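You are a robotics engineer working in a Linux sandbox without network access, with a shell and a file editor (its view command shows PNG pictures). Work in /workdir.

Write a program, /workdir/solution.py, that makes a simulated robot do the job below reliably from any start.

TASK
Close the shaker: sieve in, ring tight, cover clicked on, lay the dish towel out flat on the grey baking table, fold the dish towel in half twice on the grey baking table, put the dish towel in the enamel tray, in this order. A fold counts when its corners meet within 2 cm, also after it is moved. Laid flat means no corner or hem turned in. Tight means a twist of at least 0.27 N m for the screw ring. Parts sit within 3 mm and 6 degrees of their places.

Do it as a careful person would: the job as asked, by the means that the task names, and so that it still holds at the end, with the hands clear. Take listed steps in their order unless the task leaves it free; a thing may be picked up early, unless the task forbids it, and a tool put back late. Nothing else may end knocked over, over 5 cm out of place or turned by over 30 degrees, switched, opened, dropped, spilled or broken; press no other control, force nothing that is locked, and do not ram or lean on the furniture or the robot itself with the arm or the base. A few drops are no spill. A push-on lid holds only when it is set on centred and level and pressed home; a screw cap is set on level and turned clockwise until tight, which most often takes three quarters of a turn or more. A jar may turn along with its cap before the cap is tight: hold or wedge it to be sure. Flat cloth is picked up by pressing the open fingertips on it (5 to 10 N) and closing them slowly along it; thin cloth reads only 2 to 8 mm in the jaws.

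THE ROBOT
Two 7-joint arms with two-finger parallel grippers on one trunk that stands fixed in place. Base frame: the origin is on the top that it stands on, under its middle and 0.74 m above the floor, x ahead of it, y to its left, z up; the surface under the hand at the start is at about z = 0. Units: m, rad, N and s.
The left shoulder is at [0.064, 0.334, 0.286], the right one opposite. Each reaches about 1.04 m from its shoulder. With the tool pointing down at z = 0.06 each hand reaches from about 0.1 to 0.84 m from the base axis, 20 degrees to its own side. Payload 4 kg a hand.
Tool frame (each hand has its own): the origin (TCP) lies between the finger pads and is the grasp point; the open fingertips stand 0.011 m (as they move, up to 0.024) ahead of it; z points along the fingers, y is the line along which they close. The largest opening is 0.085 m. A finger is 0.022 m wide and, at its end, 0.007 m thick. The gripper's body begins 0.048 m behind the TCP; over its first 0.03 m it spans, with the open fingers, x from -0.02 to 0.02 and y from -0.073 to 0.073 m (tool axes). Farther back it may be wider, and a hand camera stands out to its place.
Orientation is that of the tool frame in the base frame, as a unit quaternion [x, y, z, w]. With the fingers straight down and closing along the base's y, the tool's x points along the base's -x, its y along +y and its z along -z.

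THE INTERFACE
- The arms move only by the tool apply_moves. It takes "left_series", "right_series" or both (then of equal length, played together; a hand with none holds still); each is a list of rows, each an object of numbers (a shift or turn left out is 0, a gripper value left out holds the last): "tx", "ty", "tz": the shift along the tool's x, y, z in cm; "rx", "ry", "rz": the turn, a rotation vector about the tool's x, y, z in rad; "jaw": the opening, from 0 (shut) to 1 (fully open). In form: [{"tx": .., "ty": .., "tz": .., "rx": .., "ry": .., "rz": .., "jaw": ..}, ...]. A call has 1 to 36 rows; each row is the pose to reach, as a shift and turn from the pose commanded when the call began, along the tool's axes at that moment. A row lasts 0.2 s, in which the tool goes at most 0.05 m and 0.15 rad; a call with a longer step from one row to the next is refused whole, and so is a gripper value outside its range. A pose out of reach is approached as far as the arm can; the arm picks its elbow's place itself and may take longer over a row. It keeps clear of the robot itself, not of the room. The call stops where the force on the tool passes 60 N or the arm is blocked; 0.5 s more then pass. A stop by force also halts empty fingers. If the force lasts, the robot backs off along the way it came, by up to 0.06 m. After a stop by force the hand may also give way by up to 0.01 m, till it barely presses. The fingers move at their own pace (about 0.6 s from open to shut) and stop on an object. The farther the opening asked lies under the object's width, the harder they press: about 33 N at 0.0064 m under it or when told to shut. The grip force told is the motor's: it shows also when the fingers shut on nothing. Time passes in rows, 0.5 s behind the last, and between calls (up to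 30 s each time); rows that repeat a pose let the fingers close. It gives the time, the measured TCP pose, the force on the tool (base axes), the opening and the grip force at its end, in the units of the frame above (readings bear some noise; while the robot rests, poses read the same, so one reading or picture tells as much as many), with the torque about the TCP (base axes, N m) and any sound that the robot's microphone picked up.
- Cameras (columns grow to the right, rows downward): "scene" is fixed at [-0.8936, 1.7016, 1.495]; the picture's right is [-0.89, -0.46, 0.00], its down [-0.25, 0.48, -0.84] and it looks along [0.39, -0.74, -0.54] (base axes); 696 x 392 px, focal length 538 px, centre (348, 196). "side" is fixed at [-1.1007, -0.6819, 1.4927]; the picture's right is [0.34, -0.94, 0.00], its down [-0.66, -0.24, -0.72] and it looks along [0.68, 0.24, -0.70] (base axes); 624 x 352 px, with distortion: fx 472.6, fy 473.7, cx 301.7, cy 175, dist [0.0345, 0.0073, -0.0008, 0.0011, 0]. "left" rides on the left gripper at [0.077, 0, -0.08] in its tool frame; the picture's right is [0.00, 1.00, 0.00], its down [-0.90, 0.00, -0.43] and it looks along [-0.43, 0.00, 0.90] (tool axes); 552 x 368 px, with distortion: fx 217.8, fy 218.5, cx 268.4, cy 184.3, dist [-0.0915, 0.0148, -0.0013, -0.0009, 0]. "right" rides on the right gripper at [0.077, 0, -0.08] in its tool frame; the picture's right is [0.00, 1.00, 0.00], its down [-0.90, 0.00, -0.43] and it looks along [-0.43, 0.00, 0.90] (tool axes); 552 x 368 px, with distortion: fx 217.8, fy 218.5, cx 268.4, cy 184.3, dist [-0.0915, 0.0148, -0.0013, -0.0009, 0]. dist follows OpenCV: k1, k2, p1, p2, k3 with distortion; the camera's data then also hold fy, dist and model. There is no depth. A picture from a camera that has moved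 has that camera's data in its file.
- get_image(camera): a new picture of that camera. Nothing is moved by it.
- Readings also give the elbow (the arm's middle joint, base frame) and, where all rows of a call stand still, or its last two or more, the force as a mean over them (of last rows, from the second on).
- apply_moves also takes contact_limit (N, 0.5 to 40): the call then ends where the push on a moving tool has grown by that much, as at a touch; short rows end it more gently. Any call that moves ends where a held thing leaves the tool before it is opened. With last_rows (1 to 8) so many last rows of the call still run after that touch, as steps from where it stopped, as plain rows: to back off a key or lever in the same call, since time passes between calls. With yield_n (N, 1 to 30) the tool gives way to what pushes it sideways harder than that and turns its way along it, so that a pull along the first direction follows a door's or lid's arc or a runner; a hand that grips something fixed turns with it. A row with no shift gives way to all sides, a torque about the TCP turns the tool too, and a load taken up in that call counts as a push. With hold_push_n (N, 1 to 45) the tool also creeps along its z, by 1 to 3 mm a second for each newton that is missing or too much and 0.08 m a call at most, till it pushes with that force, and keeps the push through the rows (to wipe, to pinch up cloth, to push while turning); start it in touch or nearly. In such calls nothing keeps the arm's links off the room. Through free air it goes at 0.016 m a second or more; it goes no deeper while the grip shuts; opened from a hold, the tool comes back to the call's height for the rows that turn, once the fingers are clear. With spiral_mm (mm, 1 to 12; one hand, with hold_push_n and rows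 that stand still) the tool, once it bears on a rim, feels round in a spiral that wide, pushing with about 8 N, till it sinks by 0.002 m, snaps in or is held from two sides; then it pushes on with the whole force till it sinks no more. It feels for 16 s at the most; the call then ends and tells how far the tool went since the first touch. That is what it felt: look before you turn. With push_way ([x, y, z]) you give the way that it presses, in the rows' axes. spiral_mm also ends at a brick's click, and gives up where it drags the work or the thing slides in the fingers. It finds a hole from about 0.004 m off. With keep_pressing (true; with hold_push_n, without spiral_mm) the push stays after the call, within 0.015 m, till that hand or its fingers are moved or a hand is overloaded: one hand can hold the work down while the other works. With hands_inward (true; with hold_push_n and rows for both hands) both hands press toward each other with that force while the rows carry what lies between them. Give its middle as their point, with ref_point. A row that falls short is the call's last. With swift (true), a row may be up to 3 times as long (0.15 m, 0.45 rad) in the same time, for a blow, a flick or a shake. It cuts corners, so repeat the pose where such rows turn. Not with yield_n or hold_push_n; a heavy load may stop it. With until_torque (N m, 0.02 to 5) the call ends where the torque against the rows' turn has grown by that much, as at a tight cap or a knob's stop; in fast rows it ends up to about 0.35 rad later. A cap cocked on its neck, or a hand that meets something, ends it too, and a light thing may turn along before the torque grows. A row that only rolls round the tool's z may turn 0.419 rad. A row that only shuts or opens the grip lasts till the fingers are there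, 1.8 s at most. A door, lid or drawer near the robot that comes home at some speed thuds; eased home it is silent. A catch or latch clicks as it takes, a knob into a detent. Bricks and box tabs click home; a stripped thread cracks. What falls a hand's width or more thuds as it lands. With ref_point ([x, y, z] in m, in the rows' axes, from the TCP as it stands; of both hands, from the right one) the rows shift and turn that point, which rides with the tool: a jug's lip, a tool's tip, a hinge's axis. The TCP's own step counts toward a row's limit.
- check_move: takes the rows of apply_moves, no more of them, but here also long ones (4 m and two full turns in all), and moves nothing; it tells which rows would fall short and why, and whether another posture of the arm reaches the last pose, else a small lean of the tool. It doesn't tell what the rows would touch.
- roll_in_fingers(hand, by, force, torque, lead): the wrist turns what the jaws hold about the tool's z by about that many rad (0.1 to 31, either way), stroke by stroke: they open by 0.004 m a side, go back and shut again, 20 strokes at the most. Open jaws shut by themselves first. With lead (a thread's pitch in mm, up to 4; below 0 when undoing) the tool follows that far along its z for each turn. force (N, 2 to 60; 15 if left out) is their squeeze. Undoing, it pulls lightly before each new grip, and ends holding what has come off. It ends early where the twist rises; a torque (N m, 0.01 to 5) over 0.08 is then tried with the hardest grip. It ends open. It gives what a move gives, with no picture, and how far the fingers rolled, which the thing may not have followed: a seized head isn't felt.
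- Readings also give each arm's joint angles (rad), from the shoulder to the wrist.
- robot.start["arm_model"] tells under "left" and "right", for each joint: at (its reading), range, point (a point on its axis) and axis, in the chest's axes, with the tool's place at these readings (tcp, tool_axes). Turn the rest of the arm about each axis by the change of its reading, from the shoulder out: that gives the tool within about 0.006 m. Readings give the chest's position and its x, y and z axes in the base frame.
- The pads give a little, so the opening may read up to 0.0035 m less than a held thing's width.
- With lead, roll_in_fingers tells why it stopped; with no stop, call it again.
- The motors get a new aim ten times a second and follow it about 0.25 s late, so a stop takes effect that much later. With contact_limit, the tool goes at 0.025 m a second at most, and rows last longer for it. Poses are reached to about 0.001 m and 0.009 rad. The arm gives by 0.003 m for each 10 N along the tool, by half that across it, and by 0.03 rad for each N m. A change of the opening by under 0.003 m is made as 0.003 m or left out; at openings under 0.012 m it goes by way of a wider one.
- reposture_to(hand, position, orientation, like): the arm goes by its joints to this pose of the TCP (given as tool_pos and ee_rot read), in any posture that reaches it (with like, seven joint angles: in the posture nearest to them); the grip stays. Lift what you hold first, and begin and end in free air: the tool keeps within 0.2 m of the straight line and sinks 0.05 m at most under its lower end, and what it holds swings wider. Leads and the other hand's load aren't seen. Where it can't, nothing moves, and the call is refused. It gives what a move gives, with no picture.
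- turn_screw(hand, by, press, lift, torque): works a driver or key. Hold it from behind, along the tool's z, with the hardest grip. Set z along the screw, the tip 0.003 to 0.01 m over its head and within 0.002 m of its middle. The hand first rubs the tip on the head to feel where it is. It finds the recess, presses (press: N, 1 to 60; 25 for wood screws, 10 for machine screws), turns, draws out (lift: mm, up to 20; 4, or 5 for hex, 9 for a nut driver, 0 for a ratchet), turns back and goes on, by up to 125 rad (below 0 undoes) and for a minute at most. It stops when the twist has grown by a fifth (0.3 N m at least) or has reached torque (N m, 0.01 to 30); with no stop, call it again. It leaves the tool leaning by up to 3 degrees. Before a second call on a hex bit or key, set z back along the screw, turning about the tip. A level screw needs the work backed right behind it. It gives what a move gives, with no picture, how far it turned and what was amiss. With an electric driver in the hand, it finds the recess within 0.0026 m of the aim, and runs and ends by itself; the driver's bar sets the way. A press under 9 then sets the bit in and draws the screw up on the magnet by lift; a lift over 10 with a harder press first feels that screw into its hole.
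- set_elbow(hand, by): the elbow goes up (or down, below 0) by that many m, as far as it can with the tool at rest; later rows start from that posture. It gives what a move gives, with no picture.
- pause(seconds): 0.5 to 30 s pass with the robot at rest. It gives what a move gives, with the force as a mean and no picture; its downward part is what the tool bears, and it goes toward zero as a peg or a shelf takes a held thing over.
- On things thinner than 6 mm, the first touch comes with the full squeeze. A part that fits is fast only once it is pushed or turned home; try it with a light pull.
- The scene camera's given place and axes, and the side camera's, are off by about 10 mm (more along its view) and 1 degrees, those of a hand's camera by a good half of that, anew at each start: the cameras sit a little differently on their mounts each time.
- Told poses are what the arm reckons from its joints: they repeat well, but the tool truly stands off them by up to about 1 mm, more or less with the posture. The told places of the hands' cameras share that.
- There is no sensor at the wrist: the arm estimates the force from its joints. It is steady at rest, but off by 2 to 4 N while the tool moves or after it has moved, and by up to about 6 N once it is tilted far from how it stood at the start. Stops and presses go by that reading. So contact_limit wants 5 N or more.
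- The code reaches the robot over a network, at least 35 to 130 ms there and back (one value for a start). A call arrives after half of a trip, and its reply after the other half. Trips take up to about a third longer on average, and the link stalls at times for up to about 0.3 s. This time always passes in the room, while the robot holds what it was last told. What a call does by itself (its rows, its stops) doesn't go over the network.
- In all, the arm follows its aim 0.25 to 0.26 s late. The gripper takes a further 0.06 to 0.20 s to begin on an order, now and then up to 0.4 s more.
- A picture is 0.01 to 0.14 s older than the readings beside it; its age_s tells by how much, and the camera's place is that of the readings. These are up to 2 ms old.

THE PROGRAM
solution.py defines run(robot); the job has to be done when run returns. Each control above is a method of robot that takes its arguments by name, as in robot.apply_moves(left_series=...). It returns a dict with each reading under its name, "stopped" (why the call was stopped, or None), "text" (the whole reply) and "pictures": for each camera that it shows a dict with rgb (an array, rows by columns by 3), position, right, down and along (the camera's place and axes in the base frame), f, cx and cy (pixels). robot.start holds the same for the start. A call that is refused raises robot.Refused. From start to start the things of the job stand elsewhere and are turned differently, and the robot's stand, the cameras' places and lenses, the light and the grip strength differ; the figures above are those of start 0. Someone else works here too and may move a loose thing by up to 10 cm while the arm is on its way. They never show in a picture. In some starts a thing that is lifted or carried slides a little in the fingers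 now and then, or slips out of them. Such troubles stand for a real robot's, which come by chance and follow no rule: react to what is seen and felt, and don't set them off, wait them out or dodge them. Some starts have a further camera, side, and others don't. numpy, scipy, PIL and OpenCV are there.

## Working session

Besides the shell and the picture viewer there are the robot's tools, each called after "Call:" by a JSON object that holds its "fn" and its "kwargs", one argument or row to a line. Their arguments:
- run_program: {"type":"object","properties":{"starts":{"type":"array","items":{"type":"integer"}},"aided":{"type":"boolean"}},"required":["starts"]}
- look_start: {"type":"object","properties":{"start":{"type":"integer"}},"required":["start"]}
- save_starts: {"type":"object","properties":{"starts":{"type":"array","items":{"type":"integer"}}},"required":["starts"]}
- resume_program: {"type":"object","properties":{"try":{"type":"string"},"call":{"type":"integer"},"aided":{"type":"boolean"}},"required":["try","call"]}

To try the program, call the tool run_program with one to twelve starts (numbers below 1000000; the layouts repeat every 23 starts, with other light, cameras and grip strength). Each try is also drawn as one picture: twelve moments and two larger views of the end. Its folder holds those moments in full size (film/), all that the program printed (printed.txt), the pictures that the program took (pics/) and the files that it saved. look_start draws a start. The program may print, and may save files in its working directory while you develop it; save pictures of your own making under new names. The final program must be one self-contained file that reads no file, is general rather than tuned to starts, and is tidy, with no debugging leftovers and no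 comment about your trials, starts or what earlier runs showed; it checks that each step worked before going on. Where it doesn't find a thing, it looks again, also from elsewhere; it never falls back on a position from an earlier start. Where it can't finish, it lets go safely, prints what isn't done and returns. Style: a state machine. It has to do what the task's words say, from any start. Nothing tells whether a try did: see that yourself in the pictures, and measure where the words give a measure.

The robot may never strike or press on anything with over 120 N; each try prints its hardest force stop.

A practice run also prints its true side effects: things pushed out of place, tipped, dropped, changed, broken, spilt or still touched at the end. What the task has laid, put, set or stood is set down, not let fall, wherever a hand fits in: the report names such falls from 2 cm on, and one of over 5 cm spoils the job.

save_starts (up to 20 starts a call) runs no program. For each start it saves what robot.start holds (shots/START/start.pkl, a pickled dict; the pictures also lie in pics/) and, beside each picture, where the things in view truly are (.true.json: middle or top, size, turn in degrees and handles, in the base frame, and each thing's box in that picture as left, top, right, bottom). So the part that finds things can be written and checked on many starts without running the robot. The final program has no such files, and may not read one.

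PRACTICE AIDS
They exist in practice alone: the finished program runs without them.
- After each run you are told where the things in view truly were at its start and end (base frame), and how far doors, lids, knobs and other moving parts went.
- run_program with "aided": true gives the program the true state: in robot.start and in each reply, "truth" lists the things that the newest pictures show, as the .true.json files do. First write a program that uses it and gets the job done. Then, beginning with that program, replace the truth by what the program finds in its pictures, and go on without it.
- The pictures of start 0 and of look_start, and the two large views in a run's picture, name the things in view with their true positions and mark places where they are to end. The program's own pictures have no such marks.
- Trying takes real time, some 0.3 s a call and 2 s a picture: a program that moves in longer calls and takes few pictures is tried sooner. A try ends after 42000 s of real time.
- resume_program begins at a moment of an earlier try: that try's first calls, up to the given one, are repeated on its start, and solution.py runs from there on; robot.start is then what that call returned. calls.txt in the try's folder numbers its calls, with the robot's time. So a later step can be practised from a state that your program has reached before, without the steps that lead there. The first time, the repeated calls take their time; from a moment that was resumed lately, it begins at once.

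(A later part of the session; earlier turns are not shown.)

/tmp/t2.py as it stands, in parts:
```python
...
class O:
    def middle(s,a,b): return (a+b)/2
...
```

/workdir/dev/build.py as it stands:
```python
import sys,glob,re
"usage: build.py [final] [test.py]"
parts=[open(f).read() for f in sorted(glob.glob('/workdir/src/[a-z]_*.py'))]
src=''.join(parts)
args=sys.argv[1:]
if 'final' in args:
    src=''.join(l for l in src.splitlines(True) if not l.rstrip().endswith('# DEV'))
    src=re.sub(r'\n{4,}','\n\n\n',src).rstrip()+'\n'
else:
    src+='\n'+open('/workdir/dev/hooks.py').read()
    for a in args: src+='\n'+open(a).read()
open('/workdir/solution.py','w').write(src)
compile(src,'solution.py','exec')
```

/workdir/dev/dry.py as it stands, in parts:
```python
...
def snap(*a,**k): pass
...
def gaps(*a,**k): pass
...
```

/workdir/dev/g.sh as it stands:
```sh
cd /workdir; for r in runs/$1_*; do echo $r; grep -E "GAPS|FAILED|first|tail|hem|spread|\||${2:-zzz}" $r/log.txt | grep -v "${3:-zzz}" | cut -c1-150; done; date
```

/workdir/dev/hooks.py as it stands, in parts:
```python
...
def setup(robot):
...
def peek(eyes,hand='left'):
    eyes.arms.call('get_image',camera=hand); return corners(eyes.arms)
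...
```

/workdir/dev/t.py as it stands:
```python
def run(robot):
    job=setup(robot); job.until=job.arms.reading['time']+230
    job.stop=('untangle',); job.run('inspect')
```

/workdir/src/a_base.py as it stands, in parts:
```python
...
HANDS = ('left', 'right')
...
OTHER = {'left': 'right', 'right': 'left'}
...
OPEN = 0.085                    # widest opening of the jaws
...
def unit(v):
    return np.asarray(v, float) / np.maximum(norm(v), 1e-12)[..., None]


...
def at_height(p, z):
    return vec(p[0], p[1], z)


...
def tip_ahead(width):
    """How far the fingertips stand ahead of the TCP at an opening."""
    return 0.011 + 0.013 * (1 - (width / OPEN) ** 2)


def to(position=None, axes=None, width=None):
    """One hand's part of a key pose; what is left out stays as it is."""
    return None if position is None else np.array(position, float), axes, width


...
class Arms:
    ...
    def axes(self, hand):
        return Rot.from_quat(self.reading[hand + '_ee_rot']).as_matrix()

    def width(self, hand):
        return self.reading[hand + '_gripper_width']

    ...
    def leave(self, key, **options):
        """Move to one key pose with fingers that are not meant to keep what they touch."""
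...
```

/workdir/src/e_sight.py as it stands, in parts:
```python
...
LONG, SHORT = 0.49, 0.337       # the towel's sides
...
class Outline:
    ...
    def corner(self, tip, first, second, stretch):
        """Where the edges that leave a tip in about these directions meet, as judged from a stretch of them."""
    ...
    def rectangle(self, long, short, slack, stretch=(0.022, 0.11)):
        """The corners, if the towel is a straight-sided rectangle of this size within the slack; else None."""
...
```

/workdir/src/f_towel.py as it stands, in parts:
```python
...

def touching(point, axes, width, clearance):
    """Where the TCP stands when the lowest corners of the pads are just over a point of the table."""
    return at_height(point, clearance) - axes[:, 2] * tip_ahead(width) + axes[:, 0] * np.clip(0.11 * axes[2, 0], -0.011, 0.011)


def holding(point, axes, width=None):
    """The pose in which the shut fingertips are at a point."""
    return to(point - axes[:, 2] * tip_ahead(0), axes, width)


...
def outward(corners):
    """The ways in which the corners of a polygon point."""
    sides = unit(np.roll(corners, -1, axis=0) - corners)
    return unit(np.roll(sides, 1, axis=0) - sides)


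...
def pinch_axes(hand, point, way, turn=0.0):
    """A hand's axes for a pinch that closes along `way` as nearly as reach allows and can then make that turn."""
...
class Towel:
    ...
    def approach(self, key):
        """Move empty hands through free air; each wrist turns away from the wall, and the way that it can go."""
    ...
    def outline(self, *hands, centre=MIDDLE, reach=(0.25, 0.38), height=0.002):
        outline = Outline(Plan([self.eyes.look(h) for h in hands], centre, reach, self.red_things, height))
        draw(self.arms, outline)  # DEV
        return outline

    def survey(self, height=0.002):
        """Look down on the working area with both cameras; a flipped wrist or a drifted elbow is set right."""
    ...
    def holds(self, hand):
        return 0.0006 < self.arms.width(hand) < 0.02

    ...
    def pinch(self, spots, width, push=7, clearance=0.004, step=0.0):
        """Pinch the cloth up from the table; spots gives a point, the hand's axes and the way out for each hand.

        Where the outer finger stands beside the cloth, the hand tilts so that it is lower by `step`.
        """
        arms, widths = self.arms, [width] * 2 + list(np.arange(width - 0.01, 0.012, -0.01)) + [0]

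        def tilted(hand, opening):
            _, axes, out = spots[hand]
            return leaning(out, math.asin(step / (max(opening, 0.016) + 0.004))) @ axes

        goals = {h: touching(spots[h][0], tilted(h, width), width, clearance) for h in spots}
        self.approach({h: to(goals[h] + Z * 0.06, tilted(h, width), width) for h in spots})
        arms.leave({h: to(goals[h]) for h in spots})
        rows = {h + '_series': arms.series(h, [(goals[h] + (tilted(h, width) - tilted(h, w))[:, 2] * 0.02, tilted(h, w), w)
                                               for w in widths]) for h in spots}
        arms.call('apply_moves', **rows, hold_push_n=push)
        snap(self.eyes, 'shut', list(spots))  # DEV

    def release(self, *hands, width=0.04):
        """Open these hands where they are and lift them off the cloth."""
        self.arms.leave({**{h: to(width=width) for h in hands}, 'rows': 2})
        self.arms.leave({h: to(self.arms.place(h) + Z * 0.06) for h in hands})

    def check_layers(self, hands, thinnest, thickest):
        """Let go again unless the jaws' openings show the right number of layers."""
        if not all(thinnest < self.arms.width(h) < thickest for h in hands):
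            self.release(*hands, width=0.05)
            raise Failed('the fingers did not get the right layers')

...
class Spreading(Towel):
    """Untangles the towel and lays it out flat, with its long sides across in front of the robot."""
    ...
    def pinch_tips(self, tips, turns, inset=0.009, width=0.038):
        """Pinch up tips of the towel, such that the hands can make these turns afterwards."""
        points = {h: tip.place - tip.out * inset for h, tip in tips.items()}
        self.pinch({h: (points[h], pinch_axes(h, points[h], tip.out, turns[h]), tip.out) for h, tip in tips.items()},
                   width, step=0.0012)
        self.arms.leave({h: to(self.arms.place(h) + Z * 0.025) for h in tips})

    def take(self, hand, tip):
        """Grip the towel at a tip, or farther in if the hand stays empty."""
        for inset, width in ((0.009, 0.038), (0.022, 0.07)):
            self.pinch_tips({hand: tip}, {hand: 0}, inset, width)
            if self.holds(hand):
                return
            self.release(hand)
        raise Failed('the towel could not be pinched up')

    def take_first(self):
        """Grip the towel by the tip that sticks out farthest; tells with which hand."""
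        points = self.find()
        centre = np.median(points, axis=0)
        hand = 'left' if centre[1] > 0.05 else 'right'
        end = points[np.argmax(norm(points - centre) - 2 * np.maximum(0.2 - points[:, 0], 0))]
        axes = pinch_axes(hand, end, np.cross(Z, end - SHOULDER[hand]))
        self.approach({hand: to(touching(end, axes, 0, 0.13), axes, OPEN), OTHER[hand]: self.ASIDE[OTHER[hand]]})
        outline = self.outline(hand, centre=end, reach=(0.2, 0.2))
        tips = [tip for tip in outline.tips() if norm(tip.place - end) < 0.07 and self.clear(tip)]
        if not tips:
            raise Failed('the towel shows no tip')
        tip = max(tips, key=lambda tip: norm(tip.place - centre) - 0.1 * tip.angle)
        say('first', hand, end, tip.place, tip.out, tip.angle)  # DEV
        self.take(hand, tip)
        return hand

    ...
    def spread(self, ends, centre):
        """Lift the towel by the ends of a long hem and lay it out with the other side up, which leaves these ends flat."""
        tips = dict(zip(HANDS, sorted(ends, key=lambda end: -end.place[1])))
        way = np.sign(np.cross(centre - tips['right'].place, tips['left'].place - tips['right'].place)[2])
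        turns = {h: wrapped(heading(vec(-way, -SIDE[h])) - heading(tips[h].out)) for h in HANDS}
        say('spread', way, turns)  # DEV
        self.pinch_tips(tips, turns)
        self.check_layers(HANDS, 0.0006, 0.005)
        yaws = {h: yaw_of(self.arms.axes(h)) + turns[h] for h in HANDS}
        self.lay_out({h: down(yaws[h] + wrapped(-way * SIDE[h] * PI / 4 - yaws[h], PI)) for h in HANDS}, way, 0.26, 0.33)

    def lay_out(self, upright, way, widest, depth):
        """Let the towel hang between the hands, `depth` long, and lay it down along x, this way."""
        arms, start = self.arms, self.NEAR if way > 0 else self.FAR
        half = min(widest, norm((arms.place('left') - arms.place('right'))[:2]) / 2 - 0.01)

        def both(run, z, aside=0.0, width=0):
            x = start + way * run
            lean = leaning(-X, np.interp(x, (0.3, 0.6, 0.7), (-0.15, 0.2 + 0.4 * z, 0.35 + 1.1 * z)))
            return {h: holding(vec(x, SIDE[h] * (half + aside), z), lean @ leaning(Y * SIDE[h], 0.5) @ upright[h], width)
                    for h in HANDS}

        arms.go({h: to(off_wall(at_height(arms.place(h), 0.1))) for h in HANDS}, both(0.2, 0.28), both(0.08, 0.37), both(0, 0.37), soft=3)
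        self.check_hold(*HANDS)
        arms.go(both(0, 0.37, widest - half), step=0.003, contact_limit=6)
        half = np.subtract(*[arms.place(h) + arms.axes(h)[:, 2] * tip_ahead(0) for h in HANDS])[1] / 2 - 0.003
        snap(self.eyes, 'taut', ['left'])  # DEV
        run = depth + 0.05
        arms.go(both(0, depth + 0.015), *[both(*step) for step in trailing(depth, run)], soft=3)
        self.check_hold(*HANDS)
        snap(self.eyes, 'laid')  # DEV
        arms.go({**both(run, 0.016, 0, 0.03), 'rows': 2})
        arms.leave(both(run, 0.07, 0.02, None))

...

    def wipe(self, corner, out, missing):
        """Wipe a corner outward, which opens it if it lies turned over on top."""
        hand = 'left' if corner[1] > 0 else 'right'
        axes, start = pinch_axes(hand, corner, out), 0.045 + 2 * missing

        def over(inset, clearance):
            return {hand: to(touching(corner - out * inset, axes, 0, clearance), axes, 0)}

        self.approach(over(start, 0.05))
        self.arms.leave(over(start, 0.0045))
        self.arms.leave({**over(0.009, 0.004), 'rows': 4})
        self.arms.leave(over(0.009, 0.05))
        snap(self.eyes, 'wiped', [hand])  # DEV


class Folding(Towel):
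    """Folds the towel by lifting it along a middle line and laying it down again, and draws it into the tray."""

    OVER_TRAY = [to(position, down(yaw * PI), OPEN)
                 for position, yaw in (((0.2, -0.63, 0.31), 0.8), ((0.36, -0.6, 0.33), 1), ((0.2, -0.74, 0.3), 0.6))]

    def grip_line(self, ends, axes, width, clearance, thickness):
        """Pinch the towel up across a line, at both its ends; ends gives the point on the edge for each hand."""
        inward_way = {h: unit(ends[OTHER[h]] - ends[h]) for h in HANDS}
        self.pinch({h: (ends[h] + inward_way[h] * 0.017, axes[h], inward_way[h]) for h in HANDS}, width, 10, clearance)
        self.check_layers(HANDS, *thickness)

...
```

View /tmp/m.png

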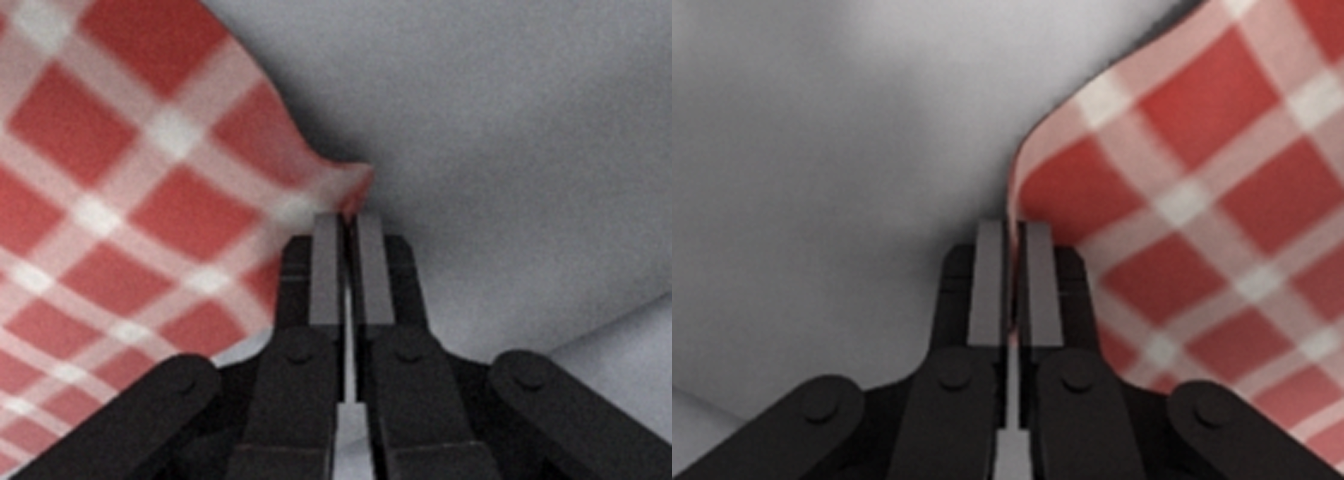

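```bash
cd /workdir; python3 - <<'E'
p='/workdir/src/f_towel.py'; s=open(p).read()
a=s.index("def touching("); b=s.index("def holding(")
s=s[:a]+'''def touching(point, axes, width, clearance, out):
    """Where the TCP stands when the pads are just over a point near an edge of the cloth; `out` leads off the cloth.

    A pitched hand touches with one corner of each pad, which has to be on the cloth as well as the pad's middle.
    """
    raised = axes[:, 0] * np.clip(0.11 * axes[2, 0], -0.011, 0.011)
    share = np.clip(0.5 - 0.7 * unit(raised) @ out, 0, 1)
    return at_height(point, clearance) - axes[:, 2] * tip_ahead(width) + raised * (share, share, 1)


'''+s[b:]
s=s.replace("touching(spots[h][0], tilted(h, width), width, clearance) for","touching(spots[h][0], tilted(h, width), width, clearance, spots[h][2]) for")
s=s.replace("to(touching(end, axes, 0, 0.13), axes, OPEN)","holding(at_height(end, 0.13), axes, OPEN)")
s=s.replace("touching(corner - out * inset, axes, 0, clearance)","touching(corner - out * inset, axes, 0, clearance, out)")
s=s.replace('''        inward_way = {h: unit(ends[OTHER[h]] - ends[h]) for h in HANDS}
        self.pinch({h: (ends[h] + inward_way[h] * 0.017, axes[h], inward_way[h]) for h in HANDS}, width, 10, clearance)
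''','''        outs = {h: unit(ends[h] - ends[OTHER[h]]) for h in HANDS}
        self.pinch({h: (ends[h] - outs[h] * 0.017, axes[h], outs[h]) for h in HANDS}, width, 10, clearance)
''')
s=s.replace("self.check_layers(HANDS, 0.0006, 0.005)","self.check_layers(HANDS, THINNEST, 0.005)")
s=s.replace('''            if self.holds(hand):
                return
            self.release(hand)''','''            if THINNEST < self.arms.width(hand) < 0.012:
                return
            self.release(hand)''')
s=s.replace('''def touching(''','''THINNEST = 0.0013               # jaws that read less have only nipped the hem


def touching(''',1)
open(p,'w').write(s)
E
python3 /tmp/t2.py | grep -E "Fail|^  |fold1"; python3 dev/build.py dev/t.py
```

```text
Traceback (most recent call last):
  File "/tmp/t2.py", line 19, in <module>
    t.raised(c); t.spread([Tip(c[i],o[i],1.57) for i in pair],c.mean(axis=0)); t.approach(t.SURVEY)
    ~~~~~~~~^^^
  File "src", line 1541, in raised
TypeError: <lambda>() got an unexpected keyword argument 'centre'
```

Call:
{"fn": "resume_program", "kwargs": {
  "try": "058_start6",
  "call": 254,
  "aided": true
}}

```text
start 6: the program ran to its end; ended at 468 s after 24 calls; force stops 0; side effects: none; picture: runs/062_start6/film.png
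truly, at the start (base frame, m): sieve top middle [0.216, 0.207, 0.022], turned -63.0 degrees; screw ring middle [0.049, 0.214, 0.02], turned 28.0 degrees; dust cover middle [0.107, 0.112, 0.019], turned 44.0 degrees; dish towel middle [0.157, -0.206, 0.027], its own corners [[0.221, -0.309, 0.001], [0.12, -0.196, 0.001], [0.02, -0.173, 0.002], [0.231, -0.275, 0.044]], 15% lying open; grey baking table top [0.33, -0.23, 0.0], turned 90.0 degrees; towel tray top [0.133, -0.656, 0.004], turned -70.0 degrees; enamel tray middle [0.133, -0.656, 0.014], turned -70.0 degrees; shaker can middle [0.195, 0.125, 0.055], turned -90.0 degrees
truly, at the end (base frame, m): sieve top middle [0.216, 0.207, 0.022], turned -63.0 degrees; screw ring middle [0.049, 0.214, 0.02], turned 28.0 degrees; dust cover middle [0.107, 0.112, 0.019], turned 44.0 degrees; dish towel middle [0.52, -0.185, 0.011], its own corners [[0.667, -0.218, 0.002], [0.376, -0.066, 0.001], [0.412, -0.018, 0.001], [0.436, -0.269, 0.001]], 34% lying open; grey baking table top [0.33, -0.23, 0.0], turned 90.0 degrees; towel tray top [0.133, -0.656, 0.004], turned -70.0 degrees; shaker can middle [0.195, 0.125, 0.055], turned -90.0 degrees; small drying board middle [0.135, 0.16, 0.006], turned -90.0 degrees
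truly, parts that move: pink mailer left lid wing turns from 90 (shut) to 0 (open) degrees: 0 at the start, 0 to 0 on the way, 0 at the end; pink mailer back wall turns from 90 (shut) to 0 (open) degrees: -0 at the start, -0 to -0 on the way, -0 at the end; pink mailer right outer wall turns from 90 (shut) to 0 (open) degrees: -0 at the start, -0 to -0 on the way, -0 at the end
spread: stopped in row 19 (left hand): the held thing left the tool; the commanded pose is now the measured one
```

```bash
cd /workdir; sh dev/g.sh 062 "STATE|RECT|TRAY|INSIDE|RAISED|w0.00[1-9]"
```

```text
runs/062_start6
STATE inspect call 0 t 433.9
GAPS survey (300 -250 2) (317 239 1) (659 228 4) (638 -261 21) 01:489 32:489 03:338 12:342 02:597 13:594 1.0
RECT [[642, -264], [664, 229], [323, 235], [306, -250]] sides [493, 341, 485, 336] bulge 5 skew 6 blunt [2, 6, 0, 1]
STATE inspect corners call 3 t 434.8
GAPS survey (300 -250 2) (317 239 1) (659 228 4) (638 -261 21) 01:489 32:489 03:338 12:342 02:597 13:594 1.0
GAPS survey (300 -250 2) (317 239 1) (659 228 4) (638 -261 21) 01:489 32:489 03:338 12:342 02:597 13:594 1.0
RAISED [26, 4, 1, 3]
STATE spread call 6 t 437.6
spread -1.0 {'left': -1.539596519344413, 'right': 1.6136799499251957}
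10 apply t=445.0(11) l [0.6566, 0.2135, 0.0253] F[1.2, -6.5, 7.2] w0.0019 g12 r [0.6364, -0.2524, 0.0251] F[-0.1, 4.7, 6.2] w0.0019 g10
GAPS shut (314 -253 2) (331 236 1) (652 216 3) (636 -253 21) 01:489 32:469 03:322 12:321 02:578 13:576 0.98
13 apply t=446.1(4) l [0.655, 0.2176, 0.0448] F[-0.7, -1.8, -1.0] w0.0015 g12 r [0.6349, -0.2566, 0.0437] F[1.4, 2.2, -0.9] w0.0019 g10
14 apply t=450.5(23) l [0.5557, 0.239, 0.3469] F[-1.0, -2.3, 1.7] w0.0000 g0 r [0.5549, -0.2379, 0.3451] F[1.0, -0.4, -1.7] w0.0019 g10
    | stopped in row 19 (left hand): the held thing left the tool; the commanded pose is now the measured one
FAILED spread stopped in row 19 (left hand): the held thing left the tool; the commanded pose is now the measured one
15 apply t=451.7(6) l [0.5557, 0.239, 0.3469] F[-1.0, -2.4, 1.6] w0.0400 g0 r [0.5548, -0.2379, 0.3449] F[0.9, -0.4, -1.5] w0.0019 g11
17 apply t=457.4(23) r [0.4696, -0.2802, 0.0907] F[1.0, -1.5, -0.2] w0.0019 g10
18 apply t=458.5(9) r [0.4703, -0.2807, 0.0401] F[1.2, 0.8, 0.1] w0.0019 g10
STATE inspect call 20 t 461.5
GAPS survey (667 -218 2) (376 -66 1) (412 -18 1) (436 -269 1) 01:328 32:252 03:236 12:59 02:324 13:211 0.34
RECT [[654, -252], [536, 15], [433, -10], [506, -371]] sides [291, 106, 369, 191] bulge 60 skew 60 blunt [16, 10, 2, 49]
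STATE untangle call 24 t 467.6
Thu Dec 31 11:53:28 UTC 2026
```

```bash
cd /workdir; cat > dev/t.py <<'E'
def run(robot):
    job=setup(robot); job.until=job.arms.reading['time']+230
    Spreading.pinch_tips.__defaults__=(0.018,0.066)
    job.stop=('untangle',); job.run('inspect')
E
python3 dev/build.py dev/t.py
```

```text
(no output)
```

Call:
{"fn": "resume_program", "kwargs": {
  "try": "058_start6",
  "call": 254,
  "aided": true
}}

```text
start 6: the program ran to its end; ended at 668 s after 133 calls; force stops 0; side effects: none; picture: runs/063_start6/film.png
truly, at the start (base frame, m): sieve top middle [0.216, 0.207, 0.022], turned -63.0 degrees; screw ring middle [0.049, 0.214, 0.02], turned 28.0 degrees; dust cover middle [0.107, 0.112, 0.019], turned 44.0 degrees; dish towel middle [0.157, -0.206, 0.027], its own corners [[0.221, -0.309, 0.001], [0.12, -0.196, 0.001], [0.02, -0.173, 0.002], [0.231, -0.275, 0.044]], 15% lying open; grey baking table top [0.33, -0.23, 0.0], turned 90.0 degrees; towel tray top [0.133, -0.656, 0.004], turned -70.0 degrees; enamel tray middle [0.133, -0.656, 0.014], turned -70.0 degrees; shaker can middle [0.195, 0.125, 0.055], turned -90.0 degrees
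truly, at the end (base frame, m): sieve top middle [0.216, 0.207, 0.022], turned -63.0 degrees; screw ring middle [0.049, 0.214, 0.02], turned 28.0 degrees; dust cover middle [0.107, 0.112, 0.019], turned 44.0 degrees; dish towel middle [0.448, -0.012, 0.002], its own corners [[0.608, -0.26, 0.001], [0.6, 0.216, 0.02], [0.292, 0.227, 0.021], [0.294, -0.238, 0.001]], 97% lying open; grey baking table top [0.33, -0.23, 0.0], turned 90.0 degrees; towel tray top [0.133, -0.656, 0.004], turned -70.0 degrees; shaker can middle [0.195, 0.125, 0.055], turned -90.0 degrees; small drying board middle [0.135, 0.16, 0.006], turned -90.0 degrees; pink mailer middle [0.315, -0.21, -0.356], turned -90.0 degrees
truly, parts that move: pink mailer left lid wing turns from 90 (shut) to 0 (open) degrees: 0 at the start, 0 to 0 on the way, 0 at the end; pink mailer back wall turns from 90 (shut) to 0 (open) degrees: -0 at the start, -0 to -0 on the way, -0 at the end; pink mailer right outer wall turns from 90 (shut) to 0 (open) degrees: -0 at the start, -0 to -0 on the way, -0 at the end; pink mailer front wall turns from 90 (shut) to 0 (open) degrees: 0 at the start, 0 to 0 on the way, 0 at the end; pink mailer right front ear turns from 90 (shut) to 0 (open) degrees: -0 at the start, -0 to -0 on the way, -0 at the end; pink mailer left outer wall turns from 90 (shut) to 0 (open) degrees: 0 at the start, 0 to 0 on the way, 0 at the end; pink mailer right inner wall turns from 90 (shut) to 0 (open) degrees: 0 at the start, 0 to 0 on the way, 0 at the end; pink mailer left front ear turns from 90 (shut) to 0 (open) degrees: -0 at the start, -0 to -0 on the way, -0 at the end
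```

```bash
cd /workdir; sh dev/g.sh 063 "STATE|RECT|TRAY|INSIDE|RAISED|w0.00[1-9]"
```

```text
runs/063_start6
STATE inspect call 0 t 433.9
GAPS survey (300 -250 2) (317 239 1) (659 228 4) (638 -261 21) 01:489 32:489 03:338 12:342 02:597 13:594 1.0
RECT [[642, -264], [664, 229], [322, 234], [307, -250]] sides [493, 342, 485, 336] bulge 5 skew 6 blunt [2, 6, 0, 1]
STATE inspect corners call 3 t 434.8
GAPS survey (300 -250 2) (317 239 1) (659 228 4) (638 -261 21) 01:489 32:489 03:338 12:342 02:597 13:594 1.0
GAPS survey (300 -250 2) (317 239 1) (659 228 4) (638 -261 21) 01:489 32:489 03:338 12:342 02:597 13:594 1.0
RAISED [26, 5, 1, 1]
STATE spread call 6 t 437.6
spread -1.0 {'left': -1.5398234958073185, 'right': 1.6135784901602896}
10 apply t=449.8(44) l [0.6505, 0.2087, 0.025] F[0.9, -5.3, 7.3] w0.0033 g6 r [0.6302, -0.2456, 0.025] F[0.7, 4.8, 7.2] w0.0019 g11
GAPS shut (322 -253 2) (338 235 1) (640 219 16) (629 -247 33) 01:488 32:466 03:308 12:302 02:569 13:563 0.97
13 apply t=450.9(5) l [0.648, 0.2106, 0.0439] F[-0.4, -4.9, 0.8] w0.0030 g4 r [0.6289, -0.2477, 0.0441] F[0.6, 4.3, -1.5] w0.0019 g12
14 apply t=456.3(36) l [0.6871, 0.2323, 0.3862] F[-0.8, -2.1, 0.1] w0.0022 g3 r [0.6867, -0.2314, 0.385] F[2.1, -2.5, -1.5] w0.0019 g12
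15 apply t=458.3(11) l [0.6863, 0.2394, 0.3855] F[-0.9, -3.9, -1.5] w0.0030 g4 r [0.6859, -0.2395, 0.3853] F[3.3, 0.4, -0.1] w0.0019 g12
    | stopped in row 6 (right hand): the force on the tool changed by as much as was asked; the commanded pose now lies on the row's line, as far alon
GAPS taut (711 -247 65) (717 244 69) (702 244 385) (682 -243 390) 01:491 32:487 03:326 12:316 02:586 13:584 0.18
17 apply t=462.6(30) l [0.3223, 0.235, 0.0343] F[1.1, -1.6, 0.1] w0.0030 g4 r [0.3246, -0.2396, 0.0326] F[0.0, 1.5, 0.7] w0.0019 g12
GAPS laid (637 -247 3) (633 245 1) (332 239 21) (325 -243 39) 01:492 32:482 03:314 12:301 02:574 13:578 0.96
STATE inspect call 21 t 465.0
GAPS survey (637 -247 4) (633 245 1) (297 243 14) (296 -249 1) 01:492 32:492 03:341 12:336 02:596 13:598 1.0
RECT [[632, -248], [635, 240], [295, 240], [295, -244]] sides [488, 340, 484, 337] bulge 4 skew 2 blunt [3, 5, 2, 3]
STATE inspect corners call 26 t 477.0
GAPS survey (637 -247 4) (633 245 1) (297 243 14) (296 -249 1) 01:492 32:492 03:341 12:336 02:596 13:598 1.0
GAPS survey (637 -247 4) (633 245 1) (297 243 14) (296 -249 1) 01:492 32:492 03:341 12:336 02:596 13:598 1.0
RAISED [1, 2, 15, 4]
STATE spread call 29 t 479.8
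spread 1.0 {'left': 1.5707963386703643, 'right': -1.5642243557684532}
32 apply t=491.1(54) l [0.3084, 0.2237, 0.0251] F[0.3, -5.3, 8.2] w0.0019 g17 r [0.3081, -0.2273, 0.0254] F[-1.0, 3.6, 7.1] w0.0030 g11
GAPS shut (614 -248 3) (612 243 1) (310 224 14) (309 -227 1) 01:491 32:451 03:305 12:302 02:561 13:559 0.96
35 apply t=492.2(8) l [0.3067, 0.2248, 0.0474] F[0.7, -3.2, 1.8] w0.0019 g18 r [0.3072, -0.2277, 0.0463] F[0.2, 2.4, -0.5] w0.0030 g11
36 apply t=497.2(48) l [0.2842, 0.2295, 0.3916] F[0.5, -0.8, -1.3] w0.0019 g16 r [0.2829, -0.2275, 0.3913] F[1.3, 0.7, -1.7] w0.0030 g11
37 apply t=499.4(18) l [0.2838, 0.24, 0.3909] F[-0.9, -6.2, -0.5] w0.0019 g16 r [0.2828, -0.2388, 0.3911] F[0.9, 2.7, -1.2] w0.0030 g12
    | stopped in row 8 (left hand): the force on the tool changed by as much as was asked; the commanded pose now lies on the row's line, as far along
GAPS taut (266 -254 72) (273 236 64) (282 235 382) (279 -227 370) 01:490 32:462 03:299 12:318 02:579 13:555 0.19
39 apply t=503.8(34) l [0.6552, 0.2384, 0.0347] F[0.2, -4.1, 5.5] w0.0019 g17 r [0.6534, -0.2376, 0.0326] F[1.8, 1.7, -2.0] w0.0030 g11
GAPS laid (356 -251 2) (356 242 1) (658 233 26) (659 -226 12) 01:493 32:459 03:304 12:303 02:570 13:557 0.97
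STATE inspect call 43 t 506.1
GAPS survey (358 -250 2) (356 242 1) (691 246 1) (671 -220 19) 01:492 32:466 03:314 12:335 02:597 13:559 0.99
RECT [[698, -241], [695, 245], [359, 236], [361, -252]] sides [486, 335, 487, 337] bulge 4 skew 13 blunt [20, 4, 1, 5]
hem [0.366, -0.249, 0.0] [0.36, 0.236, 0.0] len 0.485 straight 0.99 bare 1.00 blunt 0.12 -> 1.34
hem [0.668, -0.243, 0.0] [0.691, 0.241, 0.0] len 0.485 straight 0.94 bare 0.54 blunt 0.55 -> 0.62
STATE spread call 47 t 509.5
spread 1.0 {'left': 1.5121003797137238, 'right': -1.747934773691271}
50 apply t=521.2(46) l [0.3745, 0.2228, 0.025] F[0.7, -5.5, 7.2] w0.0022 g17 r [0.3777, -0.2332, 0.025] F[0.7, 2.7, 8.9] w0.0033 g5
GAPS shut (373 -229 3) (374 221 5) (675 248 1) (654 -218 19) 01:450 32:466 03:281 12:302 02:564 13:520 0.95
53 apply t=522.8(8) l [0.3729, 0.2245, 0.0481] F[-0.5, -4.3, 1.9] w0.0022 g17 r [0.3761, -0.2342, 0.046] F[1.6, 2.6, -0.6] w0.0019 g41
54 apply t=528.2(35) l [0.2845, 0.2306, 0.3916] F[0.8, -1.6, -0.4] w0.0022 g17 r [0.2821, -0.2307, 0.3912] F[1.2, 1.2, -1.7] w0.0019 g41
55 apply t=530.2(13) l [0.2838, 0.239, 0.3908] F[-1.1, -4.5, 1.7] w0.0022 g17 r [0.2825, -0.2386, 0.3906] F[0.5, 4.2, -1.0] w0.0019 g41
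    | stopped in row 6 (right hand): the force on the tool changed by as much as was asked; the commanded pose now lies on the row's line, as far alon
GAPS taut (285 -224 374) (282 227 374) (271 246 71) (272 -227 83) 01:451 32:473 03:291 12:303 02:559 13:539 0.16
57 apply t=534.6(30) l [0.656, 0.2382, 0.0346] F[-1.2, -5.3, 2.3] w0.0022 g17 r [0.6525, -0.2381, 0.0314] F[1.8, 1.3, 0.2] w0.0019 g41
GAPS laid (663 -223 18) (663 227 20) (358 250 9) (378 -210 1) 01:450 32:460 03:285 12:306 02:562 13:522 0.94
STATE inspect call 61 t 536.9
GAPS survey (684 -243 17) (686 227 16) (361 247 9) (380 -210 1) 01:470 32:457 03:306 12:325 02:586 13:533 0.98
RECT [[682, -254], [697, 233], [360, 249], [345, -238]] sides [487, 337, 487, 338] bulge 5 skew 9 blunt [7, 7, 5, 23]
hem [0.38, -0.241, 0.0] [0.36, 0.242, 0.0] len 0.483 straight 0.94 bare 0.53 blunt 0.54 -> 0.63
hem [0.684, -0.246, 0.0] [0.69, 0.231, 0.0] len 0.477 straight 0.98 bare 1.00 blunt 0.30 -> 1.10
STATE spread call 65 t 540.4
spread -1.0 {'left': -1.6397866516486719, 'right': 1.470216316170598}
69 apply t=553.0(64) l [0.6826, 0.2126, 0.0256] F[-1.0, -5.8, 8.8] w0.0030 g18 r [0.6747, -0.2286, 0.0266] F[2.0, 5.6, 8.2] w0.0015 g31
GAPS shut (687 -215 5) (687 210 15) (380 237 9) (405 -221 1) 01:425 32:458 03:282 12:308 02:546 13:515 0.97
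72 apply t=554.1(9) l [0.6805, 0.2157, 0.043] F[-0.6, -2.8, 1.2] w0.0030 g19 r [0.6723, -0.2319, 0.0436] F[1.0, 3.0, -0.4] w0.0015 g31
73 apply t=560.1(67) l [0.6869, 0.2244, 0.3864] F[0.4, -1.9, 0.2] w0.0030 g19 r [0.6861, -0.2264, 0.3849] F[3.9, -1.4, -0.9] w0.0015 g30
74 apply t=562.2(23) l [0.685, 0.2313, 0.3861] F[-0.9, -3.9, 0.5] w0.0030 g19 r [0.6852, -0.2329, 0.3856] F[1.7, 0.6, 0.0] w0.0015 g30
    | stopped in row 7 (left hand): the force on the tool changed by as much as was asked; the commanded pose now lies on the row's line, as far along
GAPS taut (688 -212 366) (689 222 378) (714 251 82) (734 -224 97) 01:434 32:475 03:273 12:298 02:543 13:529 0.11
76 apply t=566.6(46) l [0.3234, 0.229, 0.0336] F[-0.4, -2.8, 1.1] w0.0030 g19 r [0.3249, -0.2288, 0.0327] F[1.3, 0.1, 0.2] w0.0015 g30
GAPS laid (312 -207 18) (320 220 24) (620 247 1) (594 -224 24) 01:427 32:472 03:282 12:302 02:548 13:521 0.9
STATE inspect call 80 t 568.9
GAPS survey (282 -226 7) (301 235 1) (620 247 1) (594 -224 24) 01:461 32:472 03:312 12:319 02:581 13:545 0.93
RECT [[617, -243], [624, 247], [280, 241], [312, -241]] sides [491, 344, 483, 305] bulge 12 skew 10 blunt [22, 7, 25, 5]
hem [0.286, -0.228, 0.0] [0.283, 0.199, 0.0] len 0.427 straight 0.95 bare 1.00 blunt 0.72 -> 0.35
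hem [0.585, -0.243, 0.0] [0.62, 0.241, 0.0] len 0.485 straight 0.95 bare 0.44 blunt 0.49 -> 0.65
hem [0.619, -0.206, 0.0] [0.62, 0.241, 0.0] len 0.447 straight 0.98 bare 1.00 blunt 0.76 -> 0.47
STATE spread call 83 t 571.6
spread -1.0 {'left': -1.5321189621448892, 'right': 2.02554340179595}
87 apply t=585.3(82) l [0.6085, 0.2249, 0.0246] F[-0.4, -7.5, 7.3] w0.0022 g17 r [0.5815, -0.2233, 0.0302] F[3.2, 5.4, 7.4] w0.0063 g20
GAPS shut (292 -224 7) (324 242 1) (601 232 8) (596 -217 31) 01:467 32:449 03:305 12:277 02:550 13:534 0.92
90 apply t=586.9(13) l [0.6067, 0.2268, 0.0449] F[-1.1, -6.1, 0.7] w0.0022 g17 r [0.579, -0.2243, 0.0507] F[0.4, 5.7, -0.2] w0.0022 g41
91 apply t=593.1(93) l [0.6857, 0.2292, 0.3857] F[-0.6, -3.6, 1.9] w0.0022 g16 r [0.6853, -0.2296, 0.3854] F[1.8, -2.1, -1.7] w0.0022 g41
92 apply t=595.2(37) l [0.6849, 0.2358, 0.3856] F[-0.7, -3.1, -0.6] w0.0022 g16 r [0.6852, -0.2346, 0.385] F[1.9, 0.1, -0.4] w0.0022 g42
    | stopped in row 7 (right hand): the force on the tool changed by as much as was asked; the commanded pose now lies on the row's line, as far alon
GAPS taut (714 -264 107) (718 216 90) (701 232 378) (667 -214 372) 01:480 32:447 03:273 12:288 02:565 13:516 0.17
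94 apply t=599.7(39) l [0.3247, 0.2327, 0.0325] F[1.0, -1.6, 1.5] w0.0022 g17 r [0.3256, -0.2313, 0.0323] F[0.8, -0.8, -0.7] w0.0022 g41
GAPS laid (598 -251 1) (593 226 17) (329 230 15) (304 -210 36) 01:477 32:441 03:298 12:264 02:551 13:523 0.91
STATE inspect call 98 t 602.2
GAPS survey (597 -241 1) (586 237 16) (270 248 12) (276 -223 1) 01:478 32:471 03:321 12:316 02:588 13:554 0.96
RECT [[597, -246], [601, 244], [260, 249], [264, -235]] sides [490, 341, 484, 333] bulge 14 skew 12 blunt [9, 16, 8, 20]
hem [0.591, -0.238, 0.0] [0.586, 0.235, 0.0] len 0.473 straight 0.99 bare 1.00 blunt 0.44 -> 0.94
STATE spread call 102 t 610.4
spread -1.0 {'left': -1.6300588369967228, 'right': 1.6226053421918802}
105 apply t=621.5(78) l [0.5766, 0.2182, 0.0244] F[-1.1, -7.7, 6.7] w0.0033 g18 r [0.58, -0.2205, 0.0251] F[0.0, 4.8, 7.3] w0.0022 g18
GAPS shut (580 -219 5) (577 217 17) (289 242 15) (303 -228 1) 01:436 32:470 03:277 12:289 02:545 13:522 0.93
108 apply t=622.6(11) l [0.5752, 0.2199, 0.0448] F[1.5, -2.9, 1.8] w0.0033 g17 r [0.5782, -0.2221, 0.0447] F[2.0, 4.1, -1.0] w0.0022 g18
109 apply t=628.1(65) l [0.6861, 0.2229, 0.3854] F[0.6, -0.9, 1.3] w0.0030 g17 r [0.6861, -0.2243, 0.3863] F[2.5, -0.7, 1.2] w0.0022 g17
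110 apply t=630.2(21) l [0.6848, 0.2308, 0.385] F[-0.5, -2.7, 0.6] w0.0033 g17 r [0.6847, -0.231, 0.3857] F[1.7, 1.8, 0.2] w0.0022 g16
    | stopped in row 8 (left hand): the force on the tool changed by as much as was asked; the commanded pose now lies on the row's line, as far along
GAPS taut (695 -220 373) (687 225 380) (726 259 97) (733 -218 87) 01:445 32:477 03:288 12:287 02:553 13:533 0.19
112 apply t=635.4(61) l [0.3235, 0.2297, 0.0344] F[0.2, -2.3, 3.2] w0.0030 g16 r [0.3245, -0.2266, 0.034] F[-1.2, 0.5, 1.0] w0.0022 g17
GAPS laid (321 -215 17) (322 224 28) (612 253 1) (597 -233 15) 01:439 32:486 03:276 12:292 02:551 13:533 0.92
STATE inspect call 116 t 637.7
GAPS survey (282 -228 16) (294 235 1) (612 253 1) (597 -233 15) 01:463 32:486 03:315 12:318 02:583 13:557 0.97
RECT [[607, -239], [620, 252], [280, 246], [273, -241]] sides [491, 340, 486, 334] bulge 12 skew 18 blunt [12, 9, 23, 12]
hem [0.599, -0.23, 0.0] [0.612, 0.248, 0.0] len 0.478 straight 0.96 bare 1.00 blunt 0.10 -> 1.29
STATE spread call 119 t 640.5
spread -1.0 {'left': -1.5680362002711097, 'right': 1.7082643012231422}
122 apply t=652.4(93) l [0.6006, 0.2296, 0.025] F[0.5, -7.0, 7.0] w0.0022 g13 r [0.5892, -0.2103, 0.0248] F[2.6, 8.7, 7.2] w0.0030 g18
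GAPS shut (300 -229 19) (319 234 1) (600 228 6) (584 -214 27) 01:463 32:442 03:284 12:281 02:546 13:521 0.94
125 apply t=653.5(10) l [0.5991, 0.2293, 0.0454] F[-1.8, -8.2, 0.6] w0.0022 g13 r [0.5876, -0.211, 0.0438] F[0.6, 7.4, -0.6] w0.0030 g18
126 apply t=659.2(70) l [0.6864, 0.2234, 0.3853] F[-1.8, -3.7, 0.8] w0.0022 g13 r [0.6866, -0.2242, 0.3862] F[2.6, 0.4, -1.5] w0.0030 g19
127 apply t=661.4(27) l [0.6857, 0.228, 0.3861] F[-2.5, -4.2, 1.4] w0.0022 g13 r [0.6853, -0.2293, 0.385] F[3.2, 0.8, -1.3] w0.0030 g19
    | stopped in row 8 (right hand): the force on the tool changed by as much as was asked; the commanded pose now lies on the row's line, as far alon
GAPS taut (707 -262 98) (718 209 83) (696 217 374) (687 -233 388) 01:471 32:450 03:292 12:291 02:552 13:537 0.18
129 apply t=665.9(51) l [0.3228, 0.2282, 0.0326] F[1.2, -2.3, 0.5] w0.0022 g13 r [0.3231, -0.2258, 0.0355] F[0.7, 2.1, 2.8] w0.0030 g19
GAPS laid (608 -261 1) (600 216 20) (320 217 16) (327 -230 35) 01:477 32:447 03:284 12:280 02:558 13:523 0.92
STATE inspect call 133 t 668.2
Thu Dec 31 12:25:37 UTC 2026
```

```bash
cd /workdir; python3 - <<'E'
p='/workdir/src/f_towel.py'; s=open(p).read()
a=s.index("    def wipe(self"); b=s.index("class Folding")
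s=s[:a]+'''    def wipe(self, corner, out, missing):
        """Wipe a corner outward, which opens it if it lies turned over on top, and press it down bit by bit."""
        hand = 'left' if corner[1] > 0 else 'right'
        axes, start = pinch_axes(hand, corner, out), 0.045 + 2 * missing

        def over(inset, clearance, rows=1):
            return {hand: to(touching(corner - out * inset, axes, 0, clearance, out), axes, 0), 'rows': rows}

        self.approach({hand: over(start, 0.05)[hand]})
        self.arms.leave(over(start, 0.0045))
        for inset in (0.028, 0.018, 0.008):
            for key in (over(inset, 0.004, 2), over(inset, -0.001, 2), over(inset, 0.004)):
                self.arms.leave(key)
                gaps(self.arms, 'wipe %.3f %d' % (inset, len(peek(self.eyes, hand))))  # DEV
        self.arms.leave(over(0.008, 0.05))
        snap(self.eyes, 'wiped', [hand])  # DEV


'''+s[b:]
s=s.replace("run = depth + 0.05\n","run = depth + 0.04\n").replace("way, 0.26, 0.33)","way, 0.26, 0.32)")
open(p,'w').write(s)
E
cat > dev/t.py <<'E'
def run(robot):
    job=setup(robot); s=job.spreading; arms=job.arms; job.until=arms.reading['time']+190
    o=s.survey(); c=o.rectangle(LONG,SHORT,0.025,(0.06,0.28)); outs=outward(c)
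    s.wipe(c[0],outs[0],0)
    job.outline=s.survey(); job.corners=job.outline.rectangle(LONG,SHORT,0.025,(0.06,0.28)); s.raised(job.corners)
    job.stop=('untangle','inspect'); job.run('first fold')
E
python3 dev/build.py dev/t.py
```

```text
(no output)
```

Call:
{"fn": "resume_program", "kwargs": {
  "try": "058_start6",
  "call": 254,
  "aided": true
}}

```text
start 6: the program ran to its end; ended at 544 s after 90 calls; force stops 0; side effects: none; picture: runs/064_start6/film.png
truly, at the start (base frame, m): sieve top middle [0.216, 0.207, 0.022], turned -63.0 degrees; screw ring middle [0.049, 0.214, 0.02], turned 28.0 degrees; dust cover middle [0.107, 0.112, 0.019], turned 44.0 degrees; dish towel middle [0.157, -0.206, 0.027], its own corners [[0.221, -0.309, 0.001], [0.12, -0.196, 0.001], [0.02, -0.173, 0.002], [0.231, -0.275, 0.044]], 15% lying open; grey baking table top [0.33, -0.23, 0.0], turned 90.0 degrees; towel tray top [0.133, -0.656, 0.004], turned -70.0 degrees; enamel tray middle [0.133, -0.656, 0.014], turned -70.0 degrees; shaker can middle [0.195, 0.125, 0.055], turned -90.0 degrees
truly, at the end (base frame, m): sieve top middle [0.216, 0.207, 0.022], turned -63.0 degrees; screw ring middle [0.049, 0.214, 0.02], turned 28.0 degrees; dust cover middle [0.107, 0.112, 0.019], turned 44.0 degrees; dish towel middle [0.143, -0.68, 0.009], its own corners [[0.245, -0.58, 0.007], [0.241, -0.573, 0.007], [0.225, -0.566, 0.01], [0.225, -0.576, 0.025]], 26% lying open; grey baking table top [0.33, -0.23, 0.0], turned 90.0 degrees; towel tray top [0.133, -0.656, 0.004], turned -70.0 degrees; enamel tray middle [0.133, -0.656, 0.014], turned -70.0 degrees; shaker can middle [0.195, 0.125, 0.055], turned -90.0 degrees; small drying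 board middle [0.135, 0.16, 0.006], turned -90.0 degrees
truly, parts that move: pink mailer left lid wing turns from 90 (shut) to 0 (open) degrees: 0 at the start, 0 to 0 on the way, 0 at the end; pink mailer back wall turns from 90 (shut) to 0 (open) degrees: -0 at the start, -0 to -0 on the way, -0 at the end; pink mailer left inner wall turns from 90 (shut) to 0 (open) degrees: 0 at the start, 0 to 0 on the way, 0 at the end; pink mailer left outer wall turns from 90 (shut) to 0 (open) degrees: 0 at the start, 0 to 0 on the way, 0 at the end; pink mailer left front ear turns from 90 (shut) to 0 (open) degrees: -0 at the start, -0 to -0 on the way, -0 at the end; pink mailer front wall turns from 90 (shut) to 0 (open) degrees: 0 at the start, 0 to 0 on the way, 0 at the end; pink mailer right outer wall turns from 90 (shut) to 0 (open) degrees: -0 at the start, -0 to -0 on the way, -0 at the end; pink mailer right inner wall turns from 90 (shut) to 0 (open) degrees: 0 at the start, 0 to 0 on the way, 0 at the end
Done: sieve in, ring tight, cover clicked on, towel laid flat, first fold, second fold, towel in the tray
```

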